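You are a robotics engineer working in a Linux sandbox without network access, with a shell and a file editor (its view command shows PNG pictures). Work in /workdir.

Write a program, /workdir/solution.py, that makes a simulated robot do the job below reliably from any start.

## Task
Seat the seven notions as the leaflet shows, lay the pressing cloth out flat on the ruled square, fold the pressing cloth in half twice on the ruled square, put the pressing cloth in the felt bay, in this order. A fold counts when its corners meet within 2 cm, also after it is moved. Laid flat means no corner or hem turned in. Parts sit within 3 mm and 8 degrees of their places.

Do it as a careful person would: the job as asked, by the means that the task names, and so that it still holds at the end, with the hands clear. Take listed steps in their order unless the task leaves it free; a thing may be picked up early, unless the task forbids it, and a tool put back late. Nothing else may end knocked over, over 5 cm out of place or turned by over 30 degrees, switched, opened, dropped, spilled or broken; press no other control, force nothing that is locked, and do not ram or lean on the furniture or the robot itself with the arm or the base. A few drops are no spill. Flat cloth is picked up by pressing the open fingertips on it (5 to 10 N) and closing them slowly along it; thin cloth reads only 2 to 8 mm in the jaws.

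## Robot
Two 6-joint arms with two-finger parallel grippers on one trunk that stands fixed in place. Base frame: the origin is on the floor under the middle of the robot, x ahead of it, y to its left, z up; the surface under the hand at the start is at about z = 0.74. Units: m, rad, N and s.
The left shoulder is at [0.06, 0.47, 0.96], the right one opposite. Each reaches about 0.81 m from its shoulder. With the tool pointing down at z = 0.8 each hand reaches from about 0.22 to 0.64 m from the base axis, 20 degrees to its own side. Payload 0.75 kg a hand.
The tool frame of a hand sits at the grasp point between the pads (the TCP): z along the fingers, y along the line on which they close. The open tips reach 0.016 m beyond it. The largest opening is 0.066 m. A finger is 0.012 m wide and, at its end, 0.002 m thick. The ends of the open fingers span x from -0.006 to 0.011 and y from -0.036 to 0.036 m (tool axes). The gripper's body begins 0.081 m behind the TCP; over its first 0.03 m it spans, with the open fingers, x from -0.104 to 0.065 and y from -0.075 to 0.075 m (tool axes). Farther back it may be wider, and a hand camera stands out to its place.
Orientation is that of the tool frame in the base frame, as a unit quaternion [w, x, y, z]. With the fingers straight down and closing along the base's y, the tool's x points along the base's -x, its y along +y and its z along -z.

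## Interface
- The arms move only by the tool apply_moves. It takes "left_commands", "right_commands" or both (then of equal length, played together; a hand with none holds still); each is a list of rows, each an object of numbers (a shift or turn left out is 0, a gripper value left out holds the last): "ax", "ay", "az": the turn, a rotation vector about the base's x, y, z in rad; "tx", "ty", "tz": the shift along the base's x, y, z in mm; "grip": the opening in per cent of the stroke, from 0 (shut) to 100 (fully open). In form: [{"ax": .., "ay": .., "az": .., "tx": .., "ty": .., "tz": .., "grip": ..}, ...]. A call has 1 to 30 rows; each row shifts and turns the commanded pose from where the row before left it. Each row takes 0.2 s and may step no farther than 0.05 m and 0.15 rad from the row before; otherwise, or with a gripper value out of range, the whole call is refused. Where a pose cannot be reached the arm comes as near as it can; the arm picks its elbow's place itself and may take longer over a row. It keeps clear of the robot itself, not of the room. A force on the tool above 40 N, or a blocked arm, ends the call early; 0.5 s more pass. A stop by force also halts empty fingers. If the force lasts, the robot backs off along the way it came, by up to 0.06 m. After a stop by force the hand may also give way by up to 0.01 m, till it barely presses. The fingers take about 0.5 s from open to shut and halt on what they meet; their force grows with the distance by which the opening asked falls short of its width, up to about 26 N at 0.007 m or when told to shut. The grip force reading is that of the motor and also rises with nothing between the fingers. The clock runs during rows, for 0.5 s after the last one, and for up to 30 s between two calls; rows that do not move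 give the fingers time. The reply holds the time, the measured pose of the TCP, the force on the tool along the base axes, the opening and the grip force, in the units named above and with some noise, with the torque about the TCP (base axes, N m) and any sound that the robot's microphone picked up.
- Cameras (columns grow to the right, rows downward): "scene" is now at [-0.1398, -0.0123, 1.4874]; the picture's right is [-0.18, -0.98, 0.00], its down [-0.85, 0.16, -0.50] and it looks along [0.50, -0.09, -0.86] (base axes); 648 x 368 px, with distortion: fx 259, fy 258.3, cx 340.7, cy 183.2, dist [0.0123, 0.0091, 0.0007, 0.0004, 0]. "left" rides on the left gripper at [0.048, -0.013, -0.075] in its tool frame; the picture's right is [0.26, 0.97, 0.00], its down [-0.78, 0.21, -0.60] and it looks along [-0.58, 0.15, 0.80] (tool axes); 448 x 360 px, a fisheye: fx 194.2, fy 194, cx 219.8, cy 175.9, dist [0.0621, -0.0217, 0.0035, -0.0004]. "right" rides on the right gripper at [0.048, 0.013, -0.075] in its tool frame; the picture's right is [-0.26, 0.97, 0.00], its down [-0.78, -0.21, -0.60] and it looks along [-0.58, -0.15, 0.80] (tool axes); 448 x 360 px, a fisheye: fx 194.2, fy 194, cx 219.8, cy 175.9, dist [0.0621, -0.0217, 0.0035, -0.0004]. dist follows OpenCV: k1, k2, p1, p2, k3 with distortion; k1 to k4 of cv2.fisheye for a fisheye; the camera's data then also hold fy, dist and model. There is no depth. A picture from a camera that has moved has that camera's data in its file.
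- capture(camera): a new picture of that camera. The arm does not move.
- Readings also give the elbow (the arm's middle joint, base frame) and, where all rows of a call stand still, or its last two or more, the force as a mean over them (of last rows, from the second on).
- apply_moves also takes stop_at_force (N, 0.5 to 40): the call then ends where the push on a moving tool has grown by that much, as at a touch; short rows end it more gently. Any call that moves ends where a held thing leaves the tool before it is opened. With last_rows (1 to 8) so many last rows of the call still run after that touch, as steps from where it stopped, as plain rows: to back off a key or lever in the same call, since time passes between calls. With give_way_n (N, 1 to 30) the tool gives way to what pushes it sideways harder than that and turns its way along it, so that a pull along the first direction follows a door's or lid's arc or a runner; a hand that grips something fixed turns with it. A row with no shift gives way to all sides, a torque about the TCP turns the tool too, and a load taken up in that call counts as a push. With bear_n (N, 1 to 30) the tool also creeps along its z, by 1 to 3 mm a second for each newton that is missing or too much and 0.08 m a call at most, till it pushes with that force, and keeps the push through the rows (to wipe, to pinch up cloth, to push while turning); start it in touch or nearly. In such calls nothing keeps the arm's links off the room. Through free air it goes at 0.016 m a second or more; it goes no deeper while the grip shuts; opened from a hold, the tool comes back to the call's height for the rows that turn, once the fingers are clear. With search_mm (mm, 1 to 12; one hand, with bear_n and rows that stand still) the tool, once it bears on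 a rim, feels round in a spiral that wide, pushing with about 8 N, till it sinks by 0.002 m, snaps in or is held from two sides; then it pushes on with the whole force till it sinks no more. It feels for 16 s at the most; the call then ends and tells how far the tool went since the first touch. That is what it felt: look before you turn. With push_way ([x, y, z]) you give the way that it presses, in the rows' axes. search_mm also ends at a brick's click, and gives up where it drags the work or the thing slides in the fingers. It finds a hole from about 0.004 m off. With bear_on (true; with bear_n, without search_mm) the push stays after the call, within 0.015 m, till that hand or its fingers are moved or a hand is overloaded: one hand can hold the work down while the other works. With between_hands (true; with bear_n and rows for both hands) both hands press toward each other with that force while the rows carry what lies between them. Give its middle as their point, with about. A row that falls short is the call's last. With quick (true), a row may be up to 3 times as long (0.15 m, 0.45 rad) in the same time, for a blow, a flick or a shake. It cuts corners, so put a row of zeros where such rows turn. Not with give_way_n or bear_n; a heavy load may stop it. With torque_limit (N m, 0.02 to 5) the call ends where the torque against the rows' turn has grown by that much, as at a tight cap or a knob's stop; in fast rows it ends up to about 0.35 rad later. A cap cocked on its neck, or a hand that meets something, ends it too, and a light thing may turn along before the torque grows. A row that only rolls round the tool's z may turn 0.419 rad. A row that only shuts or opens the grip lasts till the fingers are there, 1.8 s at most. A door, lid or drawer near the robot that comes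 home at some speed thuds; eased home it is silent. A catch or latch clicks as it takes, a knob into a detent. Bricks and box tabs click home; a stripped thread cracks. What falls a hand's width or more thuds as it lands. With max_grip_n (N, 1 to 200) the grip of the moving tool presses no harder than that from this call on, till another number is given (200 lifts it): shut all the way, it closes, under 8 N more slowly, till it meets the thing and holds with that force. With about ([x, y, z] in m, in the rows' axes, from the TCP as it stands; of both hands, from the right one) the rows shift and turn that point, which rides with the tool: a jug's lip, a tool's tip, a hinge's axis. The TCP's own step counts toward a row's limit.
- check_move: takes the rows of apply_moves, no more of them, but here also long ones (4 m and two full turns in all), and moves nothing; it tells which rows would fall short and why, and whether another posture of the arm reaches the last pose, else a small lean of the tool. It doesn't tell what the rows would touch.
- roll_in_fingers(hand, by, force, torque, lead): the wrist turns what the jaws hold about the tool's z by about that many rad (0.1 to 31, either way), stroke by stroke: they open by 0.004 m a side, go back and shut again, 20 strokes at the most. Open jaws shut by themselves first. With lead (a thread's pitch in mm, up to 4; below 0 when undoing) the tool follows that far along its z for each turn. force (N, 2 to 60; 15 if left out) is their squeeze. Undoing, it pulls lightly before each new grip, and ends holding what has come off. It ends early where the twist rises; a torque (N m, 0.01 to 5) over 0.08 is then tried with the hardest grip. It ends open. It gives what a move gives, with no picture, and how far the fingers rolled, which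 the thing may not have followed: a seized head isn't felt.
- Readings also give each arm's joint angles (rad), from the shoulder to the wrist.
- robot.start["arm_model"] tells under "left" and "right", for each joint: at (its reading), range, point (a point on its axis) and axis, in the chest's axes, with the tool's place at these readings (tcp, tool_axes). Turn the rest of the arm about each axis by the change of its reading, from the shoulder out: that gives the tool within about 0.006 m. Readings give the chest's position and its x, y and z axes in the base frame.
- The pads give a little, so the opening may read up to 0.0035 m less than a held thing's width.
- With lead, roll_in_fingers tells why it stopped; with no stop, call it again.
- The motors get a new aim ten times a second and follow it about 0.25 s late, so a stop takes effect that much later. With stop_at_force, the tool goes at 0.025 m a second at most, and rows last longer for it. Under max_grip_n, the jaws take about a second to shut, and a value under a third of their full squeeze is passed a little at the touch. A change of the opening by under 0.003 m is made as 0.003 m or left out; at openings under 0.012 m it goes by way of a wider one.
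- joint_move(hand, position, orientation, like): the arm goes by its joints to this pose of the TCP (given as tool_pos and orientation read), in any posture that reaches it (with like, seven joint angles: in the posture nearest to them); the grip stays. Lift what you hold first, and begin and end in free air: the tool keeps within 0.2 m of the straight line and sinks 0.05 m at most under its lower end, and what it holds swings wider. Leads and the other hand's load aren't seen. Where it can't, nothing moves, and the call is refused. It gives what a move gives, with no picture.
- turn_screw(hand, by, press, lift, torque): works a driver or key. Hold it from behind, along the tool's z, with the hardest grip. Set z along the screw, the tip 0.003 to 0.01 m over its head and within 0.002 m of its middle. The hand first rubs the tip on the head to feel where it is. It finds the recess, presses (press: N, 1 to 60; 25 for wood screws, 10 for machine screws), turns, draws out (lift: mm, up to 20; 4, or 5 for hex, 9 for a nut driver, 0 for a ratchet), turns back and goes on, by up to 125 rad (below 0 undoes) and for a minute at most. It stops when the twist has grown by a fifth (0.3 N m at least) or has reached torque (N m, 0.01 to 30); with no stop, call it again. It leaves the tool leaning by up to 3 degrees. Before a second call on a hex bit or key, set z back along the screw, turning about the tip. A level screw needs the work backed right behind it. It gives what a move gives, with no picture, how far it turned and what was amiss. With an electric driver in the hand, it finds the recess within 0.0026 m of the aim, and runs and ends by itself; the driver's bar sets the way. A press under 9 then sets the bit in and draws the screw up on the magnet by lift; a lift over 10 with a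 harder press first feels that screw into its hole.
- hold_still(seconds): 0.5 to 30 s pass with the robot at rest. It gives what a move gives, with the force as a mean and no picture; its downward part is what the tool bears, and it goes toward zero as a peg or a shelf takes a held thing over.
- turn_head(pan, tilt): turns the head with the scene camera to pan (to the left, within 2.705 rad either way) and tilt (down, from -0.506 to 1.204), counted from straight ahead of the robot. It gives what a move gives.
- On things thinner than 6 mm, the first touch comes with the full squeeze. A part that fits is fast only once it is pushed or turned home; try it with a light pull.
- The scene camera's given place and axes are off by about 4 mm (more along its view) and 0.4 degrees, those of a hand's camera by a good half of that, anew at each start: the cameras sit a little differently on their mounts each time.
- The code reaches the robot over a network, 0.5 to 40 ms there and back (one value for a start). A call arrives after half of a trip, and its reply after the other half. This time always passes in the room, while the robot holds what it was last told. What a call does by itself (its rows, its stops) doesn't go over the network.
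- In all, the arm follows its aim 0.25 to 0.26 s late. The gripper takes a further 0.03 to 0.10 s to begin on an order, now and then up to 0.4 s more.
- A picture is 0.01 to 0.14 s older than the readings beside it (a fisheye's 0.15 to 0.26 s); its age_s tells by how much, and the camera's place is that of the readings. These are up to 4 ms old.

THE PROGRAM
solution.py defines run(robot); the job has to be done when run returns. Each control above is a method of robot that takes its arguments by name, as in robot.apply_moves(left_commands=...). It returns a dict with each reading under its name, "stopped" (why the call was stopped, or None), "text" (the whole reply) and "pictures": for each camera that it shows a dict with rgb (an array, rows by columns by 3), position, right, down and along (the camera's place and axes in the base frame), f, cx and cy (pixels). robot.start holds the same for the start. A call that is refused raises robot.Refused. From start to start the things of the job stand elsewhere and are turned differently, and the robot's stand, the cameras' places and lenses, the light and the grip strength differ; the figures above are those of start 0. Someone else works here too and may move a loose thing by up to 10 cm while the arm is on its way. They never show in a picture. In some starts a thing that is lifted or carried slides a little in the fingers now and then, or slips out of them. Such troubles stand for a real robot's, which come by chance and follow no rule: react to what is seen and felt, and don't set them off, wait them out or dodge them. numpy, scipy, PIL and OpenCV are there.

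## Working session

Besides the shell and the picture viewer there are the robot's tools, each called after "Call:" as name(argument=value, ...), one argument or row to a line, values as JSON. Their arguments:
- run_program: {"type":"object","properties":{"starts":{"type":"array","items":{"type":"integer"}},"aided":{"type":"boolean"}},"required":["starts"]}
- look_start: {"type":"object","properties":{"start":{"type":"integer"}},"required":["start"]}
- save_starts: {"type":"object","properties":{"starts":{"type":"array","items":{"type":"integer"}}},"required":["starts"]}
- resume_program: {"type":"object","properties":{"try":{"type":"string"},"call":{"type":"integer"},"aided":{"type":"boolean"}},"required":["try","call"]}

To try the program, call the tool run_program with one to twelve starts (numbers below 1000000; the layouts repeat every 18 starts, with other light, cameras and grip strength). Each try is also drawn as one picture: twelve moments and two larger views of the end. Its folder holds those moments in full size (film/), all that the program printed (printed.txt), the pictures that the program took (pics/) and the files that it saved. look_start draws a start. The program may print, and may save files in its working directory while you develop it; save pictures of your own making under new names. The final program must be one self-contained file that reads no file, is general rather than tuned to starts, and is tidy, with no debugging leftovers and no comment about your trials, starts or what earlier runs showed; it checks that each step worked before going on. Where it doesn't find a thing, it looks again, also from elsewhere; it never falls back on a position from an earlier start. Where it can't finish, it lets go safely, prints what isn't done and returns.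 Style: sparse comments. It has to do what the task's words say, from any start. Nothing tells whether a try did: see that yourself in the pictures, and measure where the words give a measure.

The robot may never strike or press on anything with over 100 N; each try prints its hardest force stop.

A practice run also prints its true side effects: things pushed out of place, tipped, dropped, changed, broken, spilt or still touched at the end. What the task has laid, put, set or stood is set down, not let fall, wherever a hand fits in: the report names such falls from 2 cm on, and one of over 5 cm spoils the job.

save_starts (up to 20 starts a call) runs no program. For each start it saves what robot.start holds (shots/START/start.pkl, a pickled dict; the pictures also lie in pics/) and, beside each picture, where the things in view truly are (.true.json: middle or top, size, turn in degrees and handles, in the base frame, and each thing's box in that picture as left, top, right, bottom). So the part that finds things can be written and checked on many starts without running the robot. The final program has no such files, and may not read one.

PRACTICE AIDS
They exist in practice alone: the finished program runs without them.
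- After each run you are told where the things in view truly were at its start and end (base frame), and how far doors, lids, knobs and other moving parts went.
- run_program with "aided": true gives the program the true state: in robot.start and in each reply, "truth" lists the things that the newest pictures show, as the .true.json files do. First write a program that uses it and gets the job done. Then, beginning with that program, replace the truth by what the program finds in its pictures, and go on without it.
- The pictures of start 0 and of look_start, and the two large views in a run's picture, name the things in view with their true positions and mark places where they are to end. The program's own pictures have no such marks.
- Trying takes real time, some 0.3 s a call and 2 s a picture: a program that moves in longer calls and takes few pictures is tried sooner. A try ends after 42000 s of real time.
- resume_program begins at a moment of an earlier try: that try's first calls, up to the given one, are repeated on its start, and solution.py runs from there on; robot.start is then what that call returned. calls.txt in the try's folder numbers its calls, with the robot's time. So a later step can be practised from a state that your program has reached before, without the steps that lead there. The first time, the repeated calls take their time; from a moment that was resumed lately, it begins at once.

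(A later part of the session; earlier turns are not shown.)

```bash
cd /workdir && cat src/g_cloth.py
```

```text
INSET = 0.022
HALF_HOLD = 0.125


def surroundings(rig):
    leaflet = rig.mat * Pose([MAT[0] / 2, 0, 0], turn([0, 0.35, 0]))
    return [PLATFORM, Solid(leaflet, [0, -0.24, 0], [0.05, 0.26, 0.29])] + rig.fixtures


def touching(p, yaw, lean):
    """The pose in which both fingertips touch the level of p, on either side of it."""
    R = tool_axes(yaw, lean * heading(yaw)[:2])
    return Pose(p - R @ [0.001, 0, TIP] + UP * 0.005 * abs(np.sin(lean)), R)


def pinch_pose(arm, p, ridge, width, solids, stray=0.45):
    """The easiest pose that pinches up a ridge through p, with its cost; None if there is none."""
    ridge = arm.outward(p) + wrap(ridge - arm.outward(p), np.pi)
    options = sorted(((lean ** 2 + 3 * off ** 2 + 0.1 * (ridge + off - arm.outward(p)) ** 2, ridge + off, lean)
                      for off in np.linspace(-stray, stray, 7) for lean in np.radians(np.arange(-19, 39, 3.8))))
    for cost, yaw, lean in options:
        pose = touching(p, yaw, lean)
        if arm.reaches(pose) and clearance(pose, width, solids) > 0.005:
            pose.cost = cost
            return pose
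    return None


def corner_pose(arm, corner, solids):
    return pinch_pose(arm, at_height(corner.p + INSET * corner.inward, TABLE), bearing(corner.inward), 0.05, solids)


def holds_cloth(arm):
    return 0.0007 < arm.width < 0.012


def press(rig, poses, widths, load=6.5):
    above = {arm: pose.shifted(UP * 0.008) for arm, pose in poses.items()}
    rig.move({arm: [pose.shifted(UP * 0.03), pose] for arm, pose in above.items()}, 0.02, widths)
    rig.settle(above, 0.0015, 4)
    return rig.play({arm: [pose.shifted(UP * z) for z in (0.005, 0.002, 0, 0, 0)] for arm, pose in poses.items()},
                    loads=np.array([0, 0, 0, 0.5, 1]) * load)


def gather(rig, poses, width, load=6.5, pace=0.006):
    """Shuts the fingers along the cloth under pressure, which a stopped call takes off."""
    press(rig, poses, dict.fromkeys(poses, width), load)
    for _ in range(6):
        if rig.grip(dict.fromkeys(poses, 0.0), int(max(arm.width for arm in poses) / pace) + 1):
            return
        rig.play({arm: [arm.pose.shifted(UP * (pose.p[2] - arm.pose.p[2]))] * 2 for arm, pose in poses.items()}, loads=load)


def pinch(rig, poses, width, by=0.02):
    gather(rig, poses, width)
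    rig.move({arm: arm.pose.shifted(UP * by) for arm in poses}, 0.008)
    return all(holds_cloth(arm) for arm in poses)


def survey(rig):
    rig.park(*rig.arms)
    rig.pause()
    return ClothMap(rig.scene(), rig.mat, free=rig.free)


def close_map(rig, arm, height=0.001):
    return ClothMap(look_on_mat(rig, arm), rig.mat, 0.001, height, rig.free)


def hover(rig, poses, width=OPENING):
    """Takes the hands to where their cameras have these poses' fingertips in clear view."""
    routes = {}
    for arm, pose in poses.items():
        spot = pose.shifted(UP * 0.075)
        routes[arm] = [arm.pose.shifted(UP * np.clip(0.86 - arm.pose.p[2], 0, 0.2)), spot.shifted(UP * 0.05), spot]
    rig.move(routes, 0.035, dict.fromkeys(poses, width))


def corner_near(rig, arm, p, within=0.03):
    corners = close_map(rig, arm).corners(p, within)
    return corners[0] if corners else None


def fingertip(arm, p, yaw=None):
    """The pose in which the shut fingers end at p."""
    lean = arm.lean_to_reach(p + UP * TIP) - np.clip((0.26 - p[0]) / 0.04, 0, 1) * np.array([0.25, 0])
    R = tool_axes(arm.outward(p) if yaw is None else yaw, lean)
    return Pose(p - R @ [0.001, 0, TIP] + UP * 0.005 * np.sin(length(lean)), R)


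def can_touch(arm, p):
    return length(arm.lean_to_reach(p + UP * TIP)) < 0.6 and p[0] > 0.21


def put_finger(rig, arm, p, load=6.0):
    pose = fingertip(arm, p)
    rig.go(arm, [arm.pose.shifted(UP * np.clip(0.84 - arm.pose.p[2], 0, 0.2)), pose.shifted(UP * 0.08),
                 pose.shifted(UP * 0.03)], width=0.0, within=0.003)
    return rig.play({arm: [pose.shifted(UP * z) for z in (0.022, 0.012, 0.005, 0.001, 0, 0)]},
                    loads=np.array([0, 0, 0, 0, 0.5, 1]) * load)


def stroke(rig, arm, route, load=6.0, step=0.012):
    points = np.concatenate([np.linspace(a, b, int(length(b - a) / step) + 2)[1:] for a, b in zip(route, route[1:])])
    poses = [fingertip(arm, p) for p in itertools.takewhile(lambda p: can_touch(arm, p), points)]
    return bool(poses) and rig.play({arm: poses}, loads=load)


def lift(rig, *arms, by=0.05):
    rig.move({arm: arm.pose.shifted(UP * by) for arm in arms}, 0.02)


def release_cloth(rig, arms, away=np.zeros(3)):
    """Lets go and lifts the hands, shutting them to feel whether cloth has clung to a finger."""
    for width in (0.034, 0.05, OPENING):
        rig.let_go(arms, width)
        rig.move({arm: [arm.pose.shifted(away + UP * 0.025), arm.pose.shifted(2 * away + UP * 0.06)] for arm in arms}, 0.015)
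        rig.grip(dict.fromkeys(arms, 0.0))
        arms = [arm for arm in arms if holds_cloth(arm)]
        if not arms:
            return
        rig.move({arm: arm.pose.shifted(-2 * away - UP * 0.055) for arm in arms}, 0.015)


def slide(rig, route):
    """Draws the cloth along under a fingertip, with the arm that gets farthest and pulls rather than pushes."""
    def ease(arm):
        points = np.linspace(route[0], route[-1], 12)
        reached = len(list(itertools.takewhile(lambda p: can_touch(arm, p), points)))
        return reached - length(arm.lean_to_reach(route[-1] + UP * TIP))

    arm = max(rig.arms, key=ease)
    if can_touch(arm, route[0]):
        rig.make_way(arm)
        if put_finger(rig, arm, route[0]):
            stroke(rig, arm, route)
        lift(rig, arm)


def shift_cloth(rig, local, shift):
    """Slides the cloth, known by points on it in the mat's frame, by its leading side."""
    across = np.abs((local - local.mean(0)) @ [shift[1], -shift[0]]) / length(shift)
    depth = local @ unit(shift)
    lane = across < max(0.03, across.min() + 0.01)
    start = local[lane & (depth > depth[lane].max() - 0.025)].mean(0) - 0.008 * unit(shift)
    end = np.clip(start + shift, [-0.17, 2 * rig.cloth_y - 0.17], [0.16, 0.2])
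    gate = [[0.09, 0.15]] if start[1] > 0.22 else []
    slide(rig, [rig.mat([x, y, 0]) for x, y in [start] + gate + [end]])


def shift_corner(rig, corner, shift):
    """Slides a corner by the point nearest to it that a fingertip reaches."""
    spots = [at_height(corner.p + depth * corner.inward, TABLE) for depth in np.arange(0.04, 0.14, 0.01)]
    start = next((p for p in spots if any(can_touch(arm, p) for arm in rig.arms)), spots[-1])
    slide(rig, [start, start + shift])


def bring_onto_mat(rig, middle, within):
    for _ in range(8):
        cloth = survey(rig)
        checks = find_checks(cloth.view, rig.mat)
        if checks is not None:
            local = rig.mat.local(checks)[:, :2]
            shift = np.add(middle, [0, rig.cloth_y]) - (local.min(0) + local.max(0)) / 2
            if length(shift) < within:
                return cloth
            shift_cloth(rig, local, shift * (1 + 0.015 / length(shift)))
    raise Failed("the cloth could not be brought onto the ruled square")


def held_at(rig, x, z, inward, half=HALF_HOLD):
    """Both hands with a hem, x ahead of the middle of the ruled square and z above it.

    inward is the angle from the x axis at which the diagonals run into the cloth from the held corners.
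    """
    poses = {}
    for arm in rig.arms:
        p = rig.mat([x, rig.cloth_y + arm.side * half, z])
        lean = arm.lean_to_reach(p + UP * 0.01, REACH + 0.005)
        lean = lean if length(lean) > 0.25 else 0.25 * heading(arm.outward(p))[:2]
        yaw = arm.outward(p) + np.clip(wrap(arm.twist - arm.side * inward - arm.outward(p)), -1.6, 1.6)
        R = tool_axes(yaw, lean)
        poses[arm] = Pose(p - R @ [0, 0, TIP - 0.004], R)
    return poses


def carry_hem(rig, stations, step=0.018):
    stations = [held_at(rig, *station) for station in stations]
    return rig.move({arm: [station[arm] for station in stations] for arm in rig.arms}, step)


def choose_pair(rig, corners):
    """Two neighbouring corners for the left and right hand, and the shift that brings both within reach."""
    solids, options = surroundings(rig), []
    shifts = sorted(lattice(*[np.arange(-0.09, 0.091, 0.03)] * 2, [0]), key=length)
    for pair in itertools.permutations(corners[:4], 2):
        a, b = pair
        if length(a.p - b.p) > CLOTH + 0.015 or a.p[1] < b.p[1] - 0.04:
            continue
        for shift in shifts:
            moved = [Corner(corner.p + shift, corner.hems) for corner in pair]
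            if length(shift) and any((np.abs(rig.mat.local(c.p)[:2]) > MAT / 2 - 0.02).any() for c in moved):
                continue
            poses = [corner_pose(arm, corner, solids) for arm, corner in zip(rig.arms, moved)]
            if None not in poses:
                cost = a.misfit + b.misfit + poses[0].cost + poses[1].cost + 0.7 * (not a.next_to(b)) + 6 * length(shift)
                options.append((cost, a, b, shift))
                break
    return min(options, key=lambda option: option[0])[1:] if options else None


def take_corner(rig, arm, corner, solids):
    for _ in range(4):
        pose = corner_pose(arm, corner, solids) or arm.over(at_height(corner.p, TABLE + TIP))
        hover(rig, {arm: pose})
        seen = corner_near(rig, arm, corner.p, 0.09)
        if seen is None:
            return False
        moved, corner = length(seen.p - corner.p), seen
        pose = corner_pose(arm, corner, solids)
        if moved > 0.035:
            continue
        if pose is None:
            return False
        if pinch(rig, {arm: pose}, 0.05):
            arm.twist = yaw_and_lean(pose.R)[0] - bearing(corner.inward)
            return True
    return False


def take_two_corners(rig, a, b):
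    """Takes the corners one after the other; the first is lifted aside to make room for the other hand."""
    orders = []
    for (first, own), (second, other) in itertools.permutations(zip(rig.arms, (a, b))):
        aside = other.p + 0.235 * unit(unit(own.p - other.p) + [0, 1.2 * first.side, 0])
        if length(a.p - b.p) > 0.235 and a.p[1] - b.p[1] > 0.19:
            aside = own.p
        orders.append((length(aside - rig.mat.p), first, own, aside, second, other))
    _, first, own, aside, second, other = min(orders, key=lambda order: order[0])
    if not take_corner(rig, first, own, surroundings(rig)):
        return False
    if aside is not own.p:
        yaw = yaw_and_lean(first.pose.R)[0]
        rig.move({first: [first.over(p + UP * 0.06, yaw) for p in (own.p, aside)]}, 0.015)
    return take_corner(rig, second, other, surroundings(rig) + hand_solids(first.pose)) and holds_cloth(first)


def cloth_place(rig):
    """Where the spread cloth is to lie: on the ruled square, with its corners in reach."""
    return rig.mat * flat_pose(max(0.412 - rig.mat.p[0], -0.008), rig.cloth_y, 0, 0)


def draw_along(rig, paths):
    """Presses shut fingertips on the cloth and takes it along these paths."""
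    starts = {arm: path[0] for arm, path in paths.items()}
    if any(length(arm.pose.p - start.p) > 0.06 for arm, start in starts.items()):
        hover(rig, starts, 0.0)
    done = press(rig, starts, dict.fromkeys(starts, 0.0)) and rig.play(paths, loads=6.0)
    lift(rig, *paths)
    return done


def lay_out(rig, way):
    """Lets the cloth hang from both hands and lays it down trailing, away from the robot if way is 1."""
    inward = np.pi / 2 + way * np.pi / 4
    start = max(0.21 - rig.mat.p[0], -0.24) if way > 0 else -0.16
    end = way * rig.mat.local(cloth_place(rig).p)[0] + 0.132
    x = np.clip(rig.mat.local((rig.left.pose.p + rig.right.pose.p) / 2)[0], -0.1, 0.05)
    if not carry_hem(rig, [(x, 0.12, inward, 0.12), (x, 0.315, inward), (way * start, 0.31, inward)]):
        return False
    rig.pause(1.0)
    path = [(0, 0.285), (0.07, 0.245), (0.14, 0.175), (0.2, 0.1), (0.245, 0.045), (0.28, 0.018), (end - start, 0.01)]
    return carry_hem(rig, [(way * (start + x), z, inward) for x, z in path], 0.014)


def spread_pinches(rig, way):
    """Lets go of the laid cloth and draws the two pinched corners apart."""
    ahead, left = way * rig.mat.R[:, 0], rig.mat.R[:, 1]
    spots = {arm: at_height(tip_of(arm), TABLE) - 0.012 * ahead for arm in rig.arms}
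    release_cloth(rig, rig.arms, 0.01 * ahead)
    paths = {arm: [fingertip(arm, spot + t * 0.016 * arm.side * left) for t in np.linspace(0, 1, 7)] for arm, spot in spots.items()}
    rig.move({arm: path[0].shifted(UP * 0.045) for arm, path in paths.items()})
    draw_along(rig, paths)


def close_look(rig, arm, corner):
    """The corner as the hand's camera shows it from above."""
    hover(rig, {arm: fingertip(arm, corner.p + 0.01 * corner.inward)})
    return close_map(rig, arm).square_corner(corner) or corner


def sweep_out(rig, arm, corner, pin):
    """Brushes a corner that is turned over outward, while the other hand holds the cloth down."""
    other = rig.right if arm is rig.left else rig.left
    put_finger(rig, other, pin)
    start, end = (corner.p + depth * corner.inward + UP * 0.0035 for depth in (2 * corner.short + 0.025, 0.012))
    pose = fingertip(arm, start)
    rig.go(arm, [pose.shifted(UP * 0.06), pose.shifted(UP * 0.02), pose], 0.02, width=0.013, within=0.001)
    stroke(rig, arm, [start, end], 0, 0.005)
    rig.play({arm: [fingertip(arm, at_height(end, TABLE))] * 4}, loads=np.array([2, 5, 6, 6]))
    lift(rig, arm, other)
    rig.park(other)


def sides_of(corners):
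    """The lengths of the near, right, far and left side."""
    return np.array([length(a.p - b.p) for a, b in zip(corners, corners[1:] + corners[:1])])


def smooth(rig):
    """The corners of the spread cloth once none is turned in; None if brushing does not get it flat."""
    swept = np.zeros(4)
    while True:
        cloth = survey(rig)
        corners = cloth.sheet()
        if corners is None or cloth.area < 0.8 * CLOTH ** 2:
            return None
        for i in np.argsort([-corner.short for corner in corners]):
            arm, corner = rig.left if i in (0, 3) else rig.right, corners[i]
            if corner.short > 0.008:
                rig.make_way(arm)
                corner = close_look(rig, arm, corner)
            if corner.short > (0.007, 0.011, 0.013)[int(swept[i])]:
                break
        else:
            return corners if cloth.area > 0.93 * CLOTH ** 2 else None
        if swept[i] == 2:
            return None
        swept[i] += 1
        sweep_out(rig, arm, corner, (corners[3 - i].p + corners[i ^ 1].p * 2 + corners[i ^ 2].p * 3) / 6)


def hang_and_lay(rig):
    cloth = bring_onto_mat(rig, [np.interp(rig.mat.p[0], [0.45, 0.5], [-0.025, -0.045]), -0.02], 0.025)
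    for _ in range(3):
        pair = choose_pair(rig, cloth.corners())
        if pair is None:
            return False
        a, b, shift = pair
        if not length(shift):
            break
        for arm, corner in zip(rig.arms, (a, b)):
            if corner_pose(arm, corner, surroundings(rig)) is None:
                shift_corner(rig, corner, shift * 1.3)
        cloth = survey(rig)
    way = 1 if np.cross(b.p - a.p, a.inward + b.inward)[2] < 0 else -1
    if not (take_two_corners(rig, a, b) and lay_out(rig, way)):
        release_cloth(rig, rig.arms)
        return False
    spread_pinches(rig, way)
    return True
```

```bash
cd /workdir && cat src/d_cloth_sight.py && cat devhook.py && cat x.sh
```

```text
CLOTH = 0.3
CHECK = CLOTH / 8
BAND = 0.0165


def tints(rgb):
    """How green and how blue each pixel is, whatever its brightness."""
    r, g, b = np.moveaxis(rgb, -1, 0)
    level = (r + g + b) / 3 + 10
    return (g - (r + b) / 2) / level, (b - r) / level


def soft_step(x, width):
    return 0.5 + 0.5 * np.tanh(x / width)


def stripes(u, width):
    """1 on the gingham's blue bands; u runs from a hem that begins with a white one."""
    return soft_step(BAND / 2 - np.abs(wrap(u + BAND / 2, CHECK)), width)


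def find_checks(view, mat):
    """Where the cloth's blue checks lie, on the ruled square or off it."""
    plan = Plan(mat.p[0] + np.array([-0.25, 0.3]), mat.p[1] + np.array([-0.5, 0.7]), 0.003, TABLE + 0.008)
    rgb = plan.draw(view, blur(view.rgb, 0.6))
    blue, level = tints(rgb)[1].astype(np.float32), rgb.mean(-1)
    blue = np.where(level > 0.4 * np.median(level), np.maximum(blue, 0), 0).astype(np.float32)
    checks = (cv2.morphologyEx(blue, cv2.MORPH_TOPHAT, disc(6)) > 0.17) & (blue > 0.22)
    checks &= cv2.dilate(level, disc(5)) > 1.1 * np.median(level)
    count, parts = cv2.connectedComponents(cv2.dilate(checks.astype(np.uint8), disc(6)))
    spots = cv2.connectedComponents(checks.astype(np.uint8))[1]
    votes = [0] + [len(np.unique(spots[checks & (parts == i)])) for i in range(1, count)]
    return plan.points[checks & (parts == np.argmax(votes))] if max(votes) >= 6 else None


def pink_tray_edge(view, mat):
    """How far left of the middle of the ruled square the notions tray begins."""
    plan = Plan(mat.p[0] + np.array([-0.17, 0.02]), mat.p[1] + np.array([0.12, 0.27]), 0.002, TABLE + 0.01)
    green, blue = tints(plan.draw(view, blur(view.rgb, 0.8)))
    pink = cv2.morphologyEx((green / 2 + 0.75 * blue < -0.06).astype(np.uint8), cv2.MORPH_OPEN, disc(4)) > 0
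    return min(mat.local(plan.points[pink])[:, 1], default=0.27) - 0.003


class Corner:
    """Where two hems meet; blue tells for each whether it begins with a blue band."""

    def __init__(self, p, hems, blue=(0, 0), misfit=0.0):
        self.p, self.hems, self.blue, self.misfit = p, hems, blue, misfit
        self.inward = unit(unit(hems).sum(0))
        self.tip = p

    @property
    def short(self):
        return (self.tip - self.p) @ self.inward

    def moved_to(self, tip):
        return self if tip is None else Corner(tip - 0.002 * self.inward, self.hems)

    def next_to(self, other):
        return (sum(self.blue) + sum(other.blue)) % 2 == 1


class ClothMap:
    """The cloth on the ruled square, seen from above; free is the span of y that the trays leave uncovered."""

    def __init__(self, view, mat, cell=0.0015, height=0.001, free=(-1, 1)):
        self.view, self.mat = view, mat
        self.plan = plan = Plan(mat.p[0] + np.array([-0.24, 0.24]), mat.p[1] + np.array([-0.25, 0.25]), cell, TABLE + height)
        rgb = plan.draw(view, blur(view.rgb, 0.5))
        green, blue = tints(rgb)
        level = rgb.mean(-1)
        local = mat.local(plan.points)
        self.on_mat = (np.abs(local[..., :2]) < MAT / 2 - 0.003).all(-1) & (free[0] < local[..., 1]) & (local[..., 1] < free[1])
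        bare = self.on_mat & (green > 0.11) & (level > 50)
        bright, tint = (np.median(level[bare]), np.median(green[bare])) if bare.sum() > 100 else (150, 0.16)
        self.seen = cv2.erode((level > np.where(blue > 0.35, 0.22, 0.42) * bright).astype(np.uint8), disc(2)) > 0
        unruled = cv2.morphologyEx(np.where(self.seen, green, 0).astype(np.float32), cv2.MORPH_CLOSE, disc(2))
        self.cover = np.clip((0.75 - unruled / tint) / 0.55, 0, 1)
        self.blue = np.clip(blue * self.cover, -0.1, 1).astype(np.float32)
        checks = (self.blue > 0.25) & self.seen & (self.cover > 0.5)
        beyond = cv2.dilate(checks.astype(np.uint8), disc(int(0.02 / cell))) > 0
        mask = np.where(self.on_mat, self.cover > 0.5, beyond) & self.seen
        count, parts = cv2.connectedComponents(cv2.morphologyEx(mask.astype(np.uint8), cv2.MORPH_OPEN, disc(2)))
        votes = np.bincount(parts[checks & self.on_mat], minlength=count) * (np.arange(count) > 0)
        self.mask = ndimage.binary_fill_holes((votes > 0.15 * votes.max())[parts])
        self.area = self.mask.sum() * cell ** 2
        self.layers = np.dstack([self.cover, self.blue, self.seen, self.seen & self.on_mat]).astype(np.float32)
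        rim = self.mask & ~ndimage.binary_erosion(self.mask)
        self.rim = plan.points[rim & ndimage.binary_erosion(self.seen & self.on_mat, iterations=2)]
        self.enclosed = len(self.rim) / max(rim.sum(), 1)

    def sheet(self):
        """The four corners of spread or folded cloth: near left, near right, far right, far left."""
        if self.area < 0.012:
            return None
        box = cv2.boxPoints(cv2.minAreaRect((1e3 * self.plan.points[self.mask][:, :2]).astype(np.float32))) / 1e3
        box = np.c_[box, np.full(4, self.plan.z)]
        box = box[np.argsort([(bearing(self.mat.R.T @ (p - box.mean(0))) - np.pi / 2) % (2 * np.pi) for p in box])]
        guesses = [Corner(p, unit([box[(i + 1) % 4] - p, box[i - 1] - p]), misfit=np.inf) for i, p in enumerate(box)]
        return [self.square_corner(guess) or guess for guess in guesses]

    def square_corner(self, guess, start=0.035):
        """Where the hems near a guessed corner would meet, and the tip that the cloth has there."""
        p, hems = guess.p, unit(guess.hems)
        for band in (0.04, 0.02, 0.012):
            along = np.linalg.solve(hems[:, :2].T, (self.rim - p)[:, :2].T)
            lines = []
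            for u, v in (along, along[::-1]):
                near = (u > start) & (u < start + 0.08) & (np.abs(v) < band) & (v < u - 0.01)
                if near.sum() < 8 or np.ptp(u[near]) < 0.02:
                    return None
                slope = np.cov(u[near], v[near])[0, 1] / (np.var(u[near]) + 0.007 ** 2)
                lines.append((slope, v[near].mean() - slope * u[near].mean()))
            (a, b), (c, d) = lines
            p = p + np.linalg.solve([[1, -c], [-a, 1]], [d, b]) @ hems
            hems = unit(np.array([[1, a], [c, 1]]) @ hems)
        corner = Corner(p, hems)
        corner.tip = self.tip(corner, 0.07)
        return None if corner.tip is None else corner

    def tip(self, corner, within):
        """The outline's outermost point near a corner."""
        near = self.rim[length(self.rim - corner.p) < within]
        depth = near @ corner.inward
        return near[depth < depth.min() + 0.002].mean(0) if len(near) > 5 else None

    def hem_near(self, p, inward, within=0.02):
        """The point of the outline that lies inward or outward of p."""
        u, v = ((self.rim - p) @ np.c_[np.cross(UP, inward), inward]).T
        near = (np.abs(u) < within) & (np.abs(v) < 0.03)
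        return at_height(p + inward * np.median(v[near]), TABLE) if near.sum() > 10 else None

    def blue_side(self, way):
        """This direction or its opposite, whichever leads to the hem that begins with a blue band."""
        border = self.mask & ~ndimage.binary_erosion(self.mask, disc(int(0.012 / self.plan.cell)))
        u = (self.plan.points[border] - self.plan.points[self.mask].mean(0)) @ way
        return way * np.sign(self.blue[border][u > 0.11].mean() - self.blue[border][u < -0.11].mean())

    def band_edge(self, p, inward, blue_side):
        """The nearest point along the hem at which a blue band ends toward the blue side, as one does in its middle."""
        along = np.cross(UP, inward) * np.sign(np.cross(UP, inward) @ blue_side)
        u, v = lattice(np.arange(-CHECK, CHECK, 0.001), np.arange(0.002, 0.002 + CHECK, 0.002)).T
        _, blue, seen, _ = sample(self.layers, self.plan.index(p + np.outer(u, along) + np.outer(v, inward))).T
        waves = np.array([np.ones_like(u)] + [f(2 * np.pi * t / CHECK) for t in (u, v) for f in (np.cos, np.sin)])
        _, a, b, _, _ = np.linalg.lstsq((waves * seen).T, blue * seen, rcond=None)[0]
        return p + along * wrap(np.arctan2(b, a) * CHECK / (2 * np.pi) + BAND / 2, CHECK) * (np.hypot(a, b) > 0.04)

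    def corners(self, near=None, within=np.inf):
        found = []
        reach = int(0.02 / self.plan.cell)
        for outline in cv2.findContours(self.mask.astype(np.uint8), cv2.RETR_EXTERNAL, cv2.CHAIN_APPROX_NONE)[0]:
            points = self.plan.point(outline[:, 0])
            a, b = unit(np.roll(points, reach, 0) - points), unit(np.roll(points, -reach, 0) - points)
            sharp = ndimage.gaussian_filter1d((a * b).sum(1), 2, mode="wrap")
            inside = sample(self.mask.astype(np.float32), self.plan.index(points + 0.008 * unit(a + b))) > 0.5
            for i in np.flatnonzero((sharp == ndimage.maximum_filter1d(sharp, reach, mode="wrap")) & (sharp > -0.55) & inside):
                if near is None or length(points[i] - near) < within:
                    found.append(self.match(points[i], unit(a[i] + b[i])))
        return sorted((c for c in found if c.misfit < 1.5), key=lambda c: c.misfit)

    def match(self, p, inward):
        """Fits the gingham's corner patterns to the outline's point p and keeps the best."""
        u, v = np.meshgrid(*[np.arange(-0.009, 0.056, 0.003)] * 2)
        weight = np.exp(-(np.maximum(u, 0) ** 2 + np.maximum(v, 0) ** 2) / (2 * 0.035 ** 2))
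        soft = np.clip(1.0 * length(p - self.view.pose.p) / self.view.focal[0], 0.002, 0.004)
        wedge = soft_step(u, soft) * soft_step(v, soft)
        inner = weight * soft_step(u - 0.002, 0.001) * soft_step(v - 0.002, 0.001)
        angles = bearing(inward) + np.array([np.pi / 4, -np.pi / 4])

        def frame(x):
            return p - 0.002 * inward + np.r_[x[:2] * 0.005, 0], heading(angles + 0.15 * x[2:4]) * (1 + 0.07 * x[4:, None])

        def misses(x, pattern):
            origin, hems = frame(x)
            cover, blue, seen, known = np.moveaxis(sample(self.layers, self.plan.index(
                origin + u[..., None] * hems[0] + v[..., None] * hems[1])), -1, 0)
            w = inner * seen + 1e-6
            blue, pattern = (z - np.average(z, weights=w) for z in (blue, pattern))
            blue, pattern = (z / np.sqrt((w * z * z).sum() + 1e-4) for z in (blue, pattern))
            outline = np.where(known > 0.5, cover - wedge, 0.25) * np.sqrt(weight / weight.sum()) * 5
            return np.r_[outline.ravel(), (1.3 * np.sqrt(w) * (blue - pattern)).ravel(), 0.1 * x]

        best = None
        for blue in itertools.product((0, 1), repeat=2):
            a, b = (stripes(z - BAND * k, soft) for z, k in zip((u, v), blue))
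            x, cost = descend(lambda x: misses(x, a * b + 0.2 * (a + b)), np.zeros(6))
            if best is None or cost < best.misfit:
                best = Corner(*frame(x), blue, cost)
        return best
import pickle, traceback, time
np.set_printoptions(precision=4,suppress=True,linewidth=170)
LOG=[]; RIG=None
_init=Rig.__init__
def _spy_init(s,r):
    global RIG
    _init(s,r); RIG=s
Rig.__init__=_spy_init
class Spy:
    def __init__(s,r): s.r=r; s.start=r.start; s.Refused=r.Refused; s.n=0; s.truth={}; s.note(r.start); s.clock=0
    def note(s,rep):
        for t in rep.get('truth',None) or []: s.truth[t['name']]=t
    def __getattr__(s,k):
        f=getattr(s.r,k)
        def g(**kw):
            rep=f(**kw); s.n+=1; s.note(rep); s.clock=rep.get('clock',s.clock)
            if k!='check_move' and (rep['stopped'] or 'out of reach' in rep['text']):
                print('   [call',s.n,'stop]',rep['stopped'],[l[:150] for l in rep['text'].split('\n') if 'out of reach' in l])
            if 'sound' in rep['text'] or 'heard' in rep['text']: print('   [call',s.n,']',[l[:150] for l in rep['text'].split('\n') if 'sound' in l or 'heard' in l])
            return rep
        return g
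def keep(tag,view,**extra):
    v=copy.copy(view); d=dict(tag=tag,scale=0.85,mat=None if RIG is None or RIG.mat is None else (RIG.mat.p,RIG.mat.R),call=SPY.n,jpg=cv2.imencode('.png',np.clip(v.rgb*0.85,0,255).round().astype(np.uint8))[1].tobytes(),p=v.pose.p,R=v.pose.R,focal=v.focal,centre=v.centre,dist=v.dist,fisheye=v.fisheye,truth=copy.deepcopy(SPY.truth),**extra)
    if hasattr(v,'mount'): d['mount']=(v.mount.p,v.mount.R); d['opening']=v.opening
    LOG.append(d)
def state(rig):
    return dict(clock=SPY.clock,room=(float(rig.cloth_y),tuple(map(float,rig.free))),tray=rig.tray and (rig.tray.p.tolist(),rig.tray.R.tolist()),mat=(rig.mat.p.tolist(),rig.mat.R.tolist()),fix=(rig.scene_fix.p.tolist(),rig.scene_fix.R.tolist()),gains={k:v.tolist() for k,v in rig.gains.items()},arms=[(a.errors.tolist(),a.doubt.tolist(),a.mount_error.tolist()) for a in rig.arms])
def restore(rig,s):
    rig.mat=Pose(*s['mat']); rig.scene_fix=Pose(*s['fix']); rig.gains.update({k:np.array(v) for k,v in s.get('gains',{}).items()})
    for a,(e,d,m) in zip(rig.arms,s['arms']): a.errors=np.array(e); a.doubt=np.array(d); a.mount_error=np.array(m); a.pose=a.true(a.q)
    global NOTIONS
    NOTIONS=[]
    if s.get('tray'):
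        rig.tray=Pose(*s['tray']); NOTIONS=the_notions()
        for n in NOTIONS: n.seated=True; n.pose=rig.tray*Pose(n.seat,np.eye(3))
        if 'room' in s: rig.cloth_y,rig.free=s['room']; rig.fixtures=tray_solids(rig.tray,NOTIONS)+[Solid(rig.mat,[-0.22,rig.free[1]+0.008,0],[0.05,0.5,0.013])]
        else: make_room(rig,NOTIONS)
STATES={}
def mark(rig,tag):
    STATES[SPY.n]=state(rig); print('== call',SPY.n,'t',SPY.clock,tag)
BRIEF=[]
def devrun(robot,body):
    global SPY
    import io, contextlib
    SPY=Spy(robot); out=io.StringIO()
    with contextlib.redirect_stdout(out):
        try: body(SPY)
        except Failed as e: print(traceback.format_exc()[-1500:]); BRIEF.append('FAILED '+str(e))
        except Exception: print(traceback.format_exc()[-2500:]); BRIEF.append(traceback.format_exc()[-700:])
    pickle.dump((LOG,STATES),open('log.pkl','wb')); open('log.txt','w').write(out.getvalue())
    print('\n'.join(BRIEF) if BRIEF else out.getvalue())
#!/bin/bash
cd /workdir; cat common.py $1 > e.py; python3 build.py e.py $2
```

```bash
cd /workdir && cat common.py && sed -n 300,391p src/f_notions.py && cat src/c_mat.py | sed -n 80,144p && cat runs/126_start3/log.txt | tail -40
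```

```text
import sys
_scene=Rig.scene; _lom=look_on_mat
def _tag(): 
    f=sys._getframe(2)
    f=f.f_back if f.f_code.co_name=='close_map' else f
    return f.f_code.co_name+'<'+f.f_back.f_code.co_name
def _s(rig):
    v=_scene(rig); keep('scene '+_tag(),v); return v
Rig.scene=_s
def look_on_mat(rig,arm):
    v=_lom(rig,arm); keep(arm.name[0].upper()+' '+_tag(),v,sure=v.sure); return v
def DEV(tag,cams=''):
    keep(tag,_scene(RIG)); t=SPY.truth.get('pressing cloth')
    for a in RIG.arms:
        if a.name[0] in cams: keep(a.name[0].upper()+' '+tag,RIG.look(a))
    if t: print(SPY.n,tag,(1e3*(np.array(t['own_corners'])-SPY.truth['ruled square']['top'])).round().astype(int).tolist(),t['lies_open'],t['top_z'],[a.width for a in RIG.arms])
def resume(robot):
    rig=Rig(robot); restore(rig,STATES_AT.get(robot.start['clock'],STATE)); print('state known',robot.start['clock'] in STATES_AT); _scene(rig)
    return rig,rig.left,rig.right
def begin(robot):
    rig=Rig(robot); L,R=rig.arms
    rig.park(L,R); calibrate_scene(rig); calibrate_arm(rig,R); rig.park(R); calibrate_arm(rig,L); mark(rig,'calibrated')
    return rig,L,R
def run(robot): devrun(robot,body)
_pinch=pinch; PICS=False
def pinch(rig,poses,*a,**k):
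    r=_pinch(rig,poses,*a,**k)
    for arm,pose in poses.items():
        y,l=yaw_and_lean(pose.R)
        print(SPY.n,'pinch',arm.name,(1e3*rig.mat.local(pose([0,0,TIP]))).round(),'yaw',round(np.degrees(y)),'lean',round(np.degrees(length(l))),'drift',(1e3*(arm.pose.p-pose.p)).round(),'w',arm.width,r)
        if PICS: keep(arm.name[0].upper()+' pinched',rig.look(arm))
    return r
def tip_pose(arm,p,yaw=None,margin=0.0):
    lean=arm.lean_to_reach(p+UP*TIP,REACH-margin)
    R=tool_axes(arm.outward(p) if yaw is None else yaw,lean)
    return Pose(p-R@[0.001,0,TIP]+UP*0.005*np.sin(length(lean)),R)
def put(rig,arm,pose,load,width=0.0):
    rig.move({arm:[arm.pose.shifted(UP*np.clip(0.82-arm.pose.p[2],0,1)),pose.shifted(UP*0.06),pose.shifted(UP*0.025)]},0.03,{arm:width})
    rig.settle({arm:pose.shifted(UP*0.025)},0.002,3)
    rig.play({arm:[pose.shifted(UP*z) for z in (0.018,0.01,0.004,0.001,0,0)]},loads=np.array([0,0,0,0,0.5,1])*load)
def closeup(rig,arm,p,tag):
    pose=arm.over(at_height(p,0.82)-0.02*heading(arm.outward(p)))
    rig.go(arm,[arm.pose.shifted(UP*np.clip(0.82-arm.pose.p[2],0,1)),pose],width=OPENING,within=0.01); v=look_on_mat(rig,arm); LOG[-1]['tag']=tag; LOG[-1]['spot']=p
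    t=SPY.truth['pressing cloth']; C=(1e3*(np.array(t['own_corners'])-SPY.truth['ruled square']['top'])).round().astype(int)
    print(SPY.n,tag,C[np.argmin(length(C-1e3*rig.mat.local(p)))].tolist(),t['lies_open'])
def wipe(rig,arm,a,b,load,width=0.0,yaw=None):
    put(rig,arm,tip_pose(arm,a,yaw),load,width)
    n=int(length(b-a)/0.006)
    ok=rig.play({arm:[tip_pose(arm,p,yaw) for p in np.linspace(a,b,n)]},loads=load)
    rig.move({arm:arm.pose.shifted(UP*0.05)},0.02)
def flick(rig,arm,a,out,yaw,load=4):
    put(rig,arm,tip_pose(arm,a,yaw),load,0.014)
    w=np.linspace(0.014,0.066,12)
    rig.play({arm:[tip_pose(arm,a+out*(x-0.014)/2,yaw) for x in w]},{arm:w},loads=load)
    rig.move({arm:arm.pose.shifted(UP*0.05)},0.02)
def own(rig,i=None):
    C=np.array(SPY.truth['pressing cloth']['own_corners'])-SPY.truth['ruled square']['top']+rig.mat.p
    return C if i is None else C[i]
def sides(rig):
    C=own(rig); return (1e3*length((C-np.roll(C,-1,0))[:,:2])).round().tolist()
WATCH=set()
def watch(name,cams=''):
    f=globals()[name]
    def g(*a,**k):
        r=f(*a,**k); DEV('mid '+name,cams)
        print('      tips',[(1e3*RIG.mat.local(tip_of(x))).round().astype(int).tolist() for x in RIG.arms]); return r
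    globals()[name]=g
_tip=ClothMap.tip
def loud_tips():
    def t(s,c,w):
        r=_tip(s,c,w)
        if s.view.fisheye: print('   tip',None if r is None else (1e3*s.mat.local(r)[:2]).round().tolist(),s.view.sure)
        return r
    ClothMap.tip=t
def gaps(rig):
    C=own(rig); print('gaps',{f'{i}{j}':(round(1e3*length((C[i]-C[j])[:2])),round(1e3*length(C[i]-C[j]))) for i,j in itertools.combinations(range(4),2) if length(C[i]-C[j])<0.12})
def mm(p): return (1e3*RIG.mat.local(p)).round().astype(int).tolist()
def loud_loads():
    f=Rig.play
    def g(s,paths,grips=None,loads=0.0,**k):
        r=f(s,paths,grips,loads,**k)
        if np.any(loads):
            print('   load',[(a.name[0],mm(P[0]([0,0,TIP])),mm(P[-1]([0,0,TIP])),(1e3*(tip_of(a)-P[-1]([0,0,TIP]))).round(1).tolist(),a.force.tolist()) for a,P in paths.items()])
        return r
    Rig.play=g
def watchm(cls,name,cams=''):
    f=getattr(cls,name)
    def g(*a,**k):
        r=f(*a,**k); DEV('mid '+name,cams)
        print('      tips',[mm(tip_of(x)) for x in RIG.arms],r); return r
    setattr(cls,name,g)
_sq=ClothMap.square_corner
def loud_square():
    def t(s,*a):
        r=_sq(s,*a)
        if s.view.fisheye: print('   square',mm(a[0].p)[:2],None if r is None else (mm(r.p)[:2],mm(r.tip)[:2]),s.view.sure)
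        return r
    ClothMap.square_corner=t
def loud_crease(rig,c,tag):
    print('  ',tag,[mm(p)[:2] for p in c.ends.values()],[(int(np.degrees(yaw_and_lean(p.R)[0])),int(np.degrees(length(yaw_and_lean(p.R)[1])))) for p in c.poses.values()])
    hover(rig,c.poses); [look_on_mat(rig,a) for a in rig.arms]
    c.take(); DEV('shut'); c.hang(); DEV('hanging'); keep('held',rig.look(rig.right)); c.lay(); rig.park(*rig.arms); DEV('laid'); gaps(rig); mark(rig,tag)
def brief(tag):
    v=_scene(RIG); keep(tag,v); C=(1e3*(np.array(SPY.truth['pressing cloth']['own_corners'])-SPY.truth['ruled square']['top'])).round().astype(int)
    print(SPY.n,tag,C.tolist(),'top z',round(1e3*(SPY.truth['pressing cloth']['top_z']-TABLE)),[round(1e3*a.width,1) for a in RIG.arms])
def side_look(rig,p,tag='held side'):
    R=rig.right; Rr=tool_axes(np.pi/2,[0,0.55]); pose=Pose(at_height(p,TABLE+0.02)-[0,0.03,0]-Rr@[0,0,TIP],Rr)
    rig.go(R,[R.pose.shifted(UP*np.clip(0.84-R.pose.p[2],0,1)),pose.shifted(UP*0.06),pose],width=OPENING,within=0.01); keep(tag,rig.look(R))
        rig.move({arm: [holding(notion.hold, seat + aside + UP * (notion.entry + z), yaw) for z in (0.003, -0.005)]}, 0.0025)
        seen = off_seat(rig, notion, notions)
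        if seen is None:
            return False
        off, tilt, seat = seen
        if off[2] < notion.entry - 0.0025 and length(off[:2]) < 0.0035 and tilt < (0.17 if notion.ringed else 0.09):
            tips = (tip_of(arm) - notion.pose.p)[2]
            low = max(0.0015, notion.ringed * (notion.entry + 0.002 - tips))
            if off[2] > low + 0.001:
                rig.move({arm: arm.pose.shifted(UP * (low - off[2]))}, 0.004)
            return True
        rig.move({arm: arm.pose.shifted(UP * (notion.entry + 0.007 - off[2]))}, 0.005)
    return False


def sits_home(rig, notion, notions):
    notion.seated, notion.pose = True, rig.tray * Pose(notion.seat, np.eye(3))
    view, tray = look_at_tray(rig, notions)
    home = (tray or rig.tray) * Pose(notion.seat, np.eye(3))
    fit = notion.fit(view, view.clear, home, [0.002, 0.002, 0.0003, 0.02, 0.02, 0], [5, 3, 2, 2], notion.ringed * (notion.entry + 0.003) - 0.001)
    off = home.local(fit.pose(UP * notion.height / 2)) - UP * notion.height / 2
    tilt = length(np.cross(fit.pose.R[:, 2], home.R[:, 2]))
    notion.seated = fit.share > 0.4 and length(off[:2]) < 0.0045 and off[2] < 0.006 and tilt < 0.14
    return notion.seated


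def plan_seating(rig, notion, solids):
    """The tape measure's tab is to face the tray's front, as on the leaflet."""
    twist = None if notion.tab is None else bearing(-rig.tray.R[:, 0]) - notion.tab
    return plan_pick(rig.right, notion, rig.tray(notion.seat), solids, twist)


def seat_notion(rig, notion, notions):
    arm, solids = rig.right, obstacles(rig, notions, notion)
    if not pick_up(rig, arm, notion, lambda: plan_seating(rig, notion, solids)):
        return False
    for _ in range(3):
        seat, solids = rig.tray(notion.seat), obstacles(rig, notions, notion)
        options = ways(arm, notion.hold, seat, arm.width + 0.009, solids)
        if not options:
            return False
        yaw = options[0][1]
        if notion.tab is not None:
            wanted = bearing(-rig.tray.R[:, 0]) - notion.tab
            yaw = wanted if any(abs(wrap(wanted - option[1])) < 0.18 for option in options) else yaw
        above = holding(notion.hold, seat + UP * (notion.entry + 0.008), yaw)
        if not carry(rig, arm, notion, above, solids + [Solid(rig.tray, [-0.18, -0.125, -BOARD], [0.18, 0.125, 0.03])]):
            return False
        if insert(rig, notion, notions, yaw):
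            release(rig, arm, notion)
            return sits_home(rig, notion, notions)
        if not holds(arm, notion) or length(rig.tray(notion.seat) - seat) < 0.01:
            return False
    return False


def seat_notions(rig):
    notions = the_notions()
    find_tray(rig, notions)
    for notion in notions:
        near, relayed = None, False
        for _ in range(10):
            if notion.pose is None:
                find_notions(rig, notions, near)
            if notion.pose is None:
                break
            notion.tab = None
            arm = rig.right if length(rig.right.lean_to_reach(notion.pose.p + UP * 0.03)) == 0 else rig.left
            if relayed or (arm is rig.right and notion.cue is not yellow and plan_seating(rig, notion, obstacles(rig, notions, notion))):
                arm, relayed = rig.right, False
                if seat_notion(rig, notion, notions):
                    break
            else:
                relayed = hand_over(rig, arm, notion, notions)
            if not relayed and notion.hold is not None and holds(arm, notion):
                relayed = stand_at_relay(rig, arm, notion, obstacles(rig, notions, notion))
            if not relayed:
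                near, notion.pose = arm.pose.p, None
            if arm is rig.right and not relayed:
                find_tray(rig, notions)
        if not notion.seated:
            raise Failed(f"the {notion.name} could not be seated")
    return notions


def make_room(rig, notions):
    """Notes where the two trays stand, and moves the cloth's place aside if one is on the ruled square."""
    left = pink_tray_edge(survey(rig).view, rig.mat)
    right = rig.mat.local(rig.tray(lattice([-0.18, 0.18], [0.125], [0])))[:, 1].max()
    rig.fixtures = tray_solids(rig.tray, notions) + [Solid(rig.mat, [-0.22, left, 0], [0.05, left + 0.26, 0.013])]
    rig.free, middle = (right + 0.01, left - 0.008), (left + right) / 2
    rig.cloth_y = np.clip(np.clip(0, min(right + 0.18, middle), max(left - 0.175, middle)), -0.02, 0.035)

    shifts = [np.zeros(3)] + [0.012 * heading(a) for a in np.arange(4) * np.pi / 2]
    starts = [np.r_[shift, np.radians(angles)] for shift in shifts
              for angles in itertools.product(np.arange(-9, 10, 3), repeat=3)]
    fits = [fit_on_mat(view, mat, pivot, [0.015] * 3 + [0.1] * 3, [12, 8, 5, 3, 2], x)
            for x in sorted(starts, key=rating)[-8:]]
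    return max(fits, key=lambda fit: fit.good.sum() + 5 * on_green(fit.view) - 4 * (length(fit.x[:3]) / 0.008) ** 2)


def look_on_mat(rig, arm):
    """A picture whose camera is placed by the mat's ruling, from which the arm learns too."""
    view = rig.look(arm)
    fit = fit_on_mat(view, rig.mat, arm.pose.p, [0.004] * 3 + [0.02] * 3, [10, 6, 3, 2])
    fit.view.sure = fit.good.sum() > 70 and fit.good.sum() > 0.7 * np.isfinite(fit.miss).sum()
    if not fit.view.sure:
        view.sure = False
        return view
    arm.learn(fit.x, fit.info)
    return fit.view


def white_balance(view, mat):
    cells = (np.array(list(itertools.product(range(-4, 4), repeat=2))) + 0.5) / 8
    uv = view.project(mat(np.c_[cells * MAT, np.zeros(len(cells))]))
    colour = np.median(sample(view.rgb, uv)[sample(view.green, uv) > 0.9], 0)
    return MAT_COLOUR * colour[1] / colour


def calibrate_scene(rig):
    for pan, tilt in ((-0.1, 0.9), (-0.25, 1.0), (0.1, 1.0), (-0.1, 0.75)):
        rig.take(rig.robot.turn_head(pan=pan, tilt=tilt))
        rig.pause()
        view = rig.scene()
        rig.mat = find_mat(view)
        if rig.mat is not None:
            fit = fit_on_mat(view, rig.mat, view.pose.p, [0.005, 0.005, 0.008] + [0.007] * 3, [3, 2, 2])
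            rig.scene_fix = fit.view.pose * view.pose.inverse()
            rig.gains["scene"] = white_balance(fit.view, rig.mat)
            return fit.view
    raise Failed("the ruled square was not found")


def calibrate_arm(rig, arm):
    x, y = rig.mat.p[:2]
    near = np.clip(y + arm.side * 0.1, -0.3, 0.04) if arm.side < 0 else max(y + 0.12, 0.0)
    stations = [(x - 0.06, near, 0.97, -0.5), (x - 0.08, near - 0.03 * arm.side, 0.9, 0.0), (x, near, 0.9, -0.9)]
    known = 0
    for *p, swing in stations + [(a, b, c + 0.03, d + 0.3) for a, b, c, d in stations]:
        rig.go(arm, arm.over(p, arm.outward(p) - arm.side * swing), width=OPENING, within=0.02)
        if known:
            known += look_on_mat(rig, arm).sure
        else:
            view = rig.look(arm)
            offset = fingers_offset(view)
            if offset is None:
                continue
            view.mount = view.mount.shifted(-offset)
            fit = first_fit_on_mat(view.placed(arm.pose * view.mount), rig.mat, arm.pose.p)
            if fit.good.sum() > 150 and length(fit.x[:3]) < 0.028:
                arm.mount_error, known = offset, 1
                arm.learn(fit.x, fit.info)
                rig.gains[arm.name] = white_balance(fit.view, rig.mat)
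        if known == 3:
            return
    raise Failed(f"the {arm.name} camera could not be matched to the ruled square")
== call 488 t 715.8 seated
530 pinch right [105.  70.   0.] yaw 38 lean 4 drift [-3.  2. 13.] w 0.0017 True
542 pinch left [-88. 155.   0.] yaw -76 lean 0 drift [ 3. -0. 20.] w 0.002 True
542 take_two_corners True
547 lay_out True
True
562 laid [[165, 122, 1], [-118, 125, 22], [-155, -154, 1], [141, -170, 1]] top z 22 [0.0, 0.0]
gaps {}
   open 0.99 area 0.961 [([-133, 141], 24), ([-151, -148], 0), ([137, -172], 2), ([157, 114], -6)]
== call 562 t 878.1 laid
568 close_look ([-129, 142], 20)
581 sweep_out None
587 close_look ([-138, 147], 10)
True
591 flat [[152, 126, 1], [-137, 141, 15], [-157, -147, 1], [142, -164, 1]] top z 15 [65.6, 0.0]
gaps {}
   open 0.97 area 0.946 [([-142, 148], 13), ([-152, -143], -1), ([140, -168], 5), ([144, 119], -6)]
== call 591 t 927.7 flat
606 take [[132, 131, 1], [-123, 137, 16], [-135, -155, 1], [117, -162, 1]] top z 41 [1.7, 1.7]
      tips [[0, 115, 22], [-8, -154, 29]] True
   [call 612 stop] None ["left hand out of reach, approached as far as the arm can: row 2 (row 2: the arm would meet the robot's body; short by 0.014 m and 0.0 rad)"]
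616 fold1 [[8, 137, 3], [5, 135, 1], [2, -158, 1], [3, -158, 2]] top z 10 [30.3, 30.6]
gaps {'01': (4, 4), '23': (1, 1)}
   open 0.52 area 0.505 [([-144, 130], 4), ([-146, -169], 6), ([-1, -160], 1), ([8, 137], 0)]
== call 616 t 978.9 fold1
True
629 turned [[147, -32, 2], [146, -27, 1], [-150, -32, 1], [-149, -32, 2]] top z 11 [0.0, 0.0]
gaps {'01': (5, 5), '23': (1, 1)}
   open 0.51 area 0.5 [([-164, 118], 9), ([-149, -29], 0), ([149, -27], 2), ([134, 116], 2)]
== call 629 t 1006.0 turned
632 end_of_strip [[-162, 117], [-150, -31]]
642 pinch_edge True
646 raise_end [[150, -32, 3], [148, -28, 1], [-134, -26, 1], [-134, -23, 2]] top z 16 [44.2, 43.9]
      tips [[-109, 103, 51], [-95, -13, 59]] True
650 end_of_strip None
653 end_of_strip None
658 end [[150, -32, 3], [148, -28, 1], [-134, -26, 1], [-134, -23, 2]] top z 16 [30.3, 30.3]
gaps {'01': (4, 5), '23': (3, 3)}
   open 0.49 area 0.478 [([-146, 125], 13), ([-138, -22], 5), ([149, -27], 0), ([139, 116], 2)]
== call 658 t 1059.1 end
```

```bash
cd /workdir && python3 - <<'E'
import re
s=open('common.py').read()
s=s.replace("""rig=Rig(robot); restore(rig,STATES_AT.get(robot.start['clock'],STATE)); print('state known',robot.start['clock'] in STATES_AT); _scene(rig)""",
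"""rig=Rig(robot); k=min(STATES_AT,key=lambda c:abs(c-robot.start['clock'])); restore(rig,STATES_AT[k]); print('state at',k,robot.start['clock']); BRIEF2.append(f"dt {robot.start['clock']-k:.1f}"); _scene(rig)""")
open('common.py','w').write(s)
s=open('src/h_fold.py').read()
s=s.replace("max(0.4 - rig.mat.p[0], -0.015), 0.04","max(0.412 - rig.mat.p[0], -0.015), 0.04")
open('src/h_fold.py','w').write(s)
E
./p.sh e66.py 126 'Q=dict(first=3,pics=1)'; grep -h "== call" runs/126_start{2,3,9}/log.txt
```

```text
== call 27 t 38.2 calibrated
== call 489 t 703.1 seated
== call 565 t 859.8 laid
== call 594 t 908.4 flat
== call 619 t 959.9 fold1
== call 632 t 986.2 turned
== call 690 t 1085.8 end
== call 24 t 36.6 calibrated
== call 488 t 715.8 seated
== call 562 t 878.1 laid
== call 591 t 927.7 flat
== call 616 t 978.9 fold1
== call 629 t 1006.0 turned
== call 658 t 1059.1 end
== call 29 t 40.9 calibrated
== call 593 t 807.3 seated
== call 656 t 938.2 laid
== call 685 t 986.8 flat
== call 711 t 1042.5 fold1
== call 724 t 1069.5 turned
== call 753 t 1126.5 end
```

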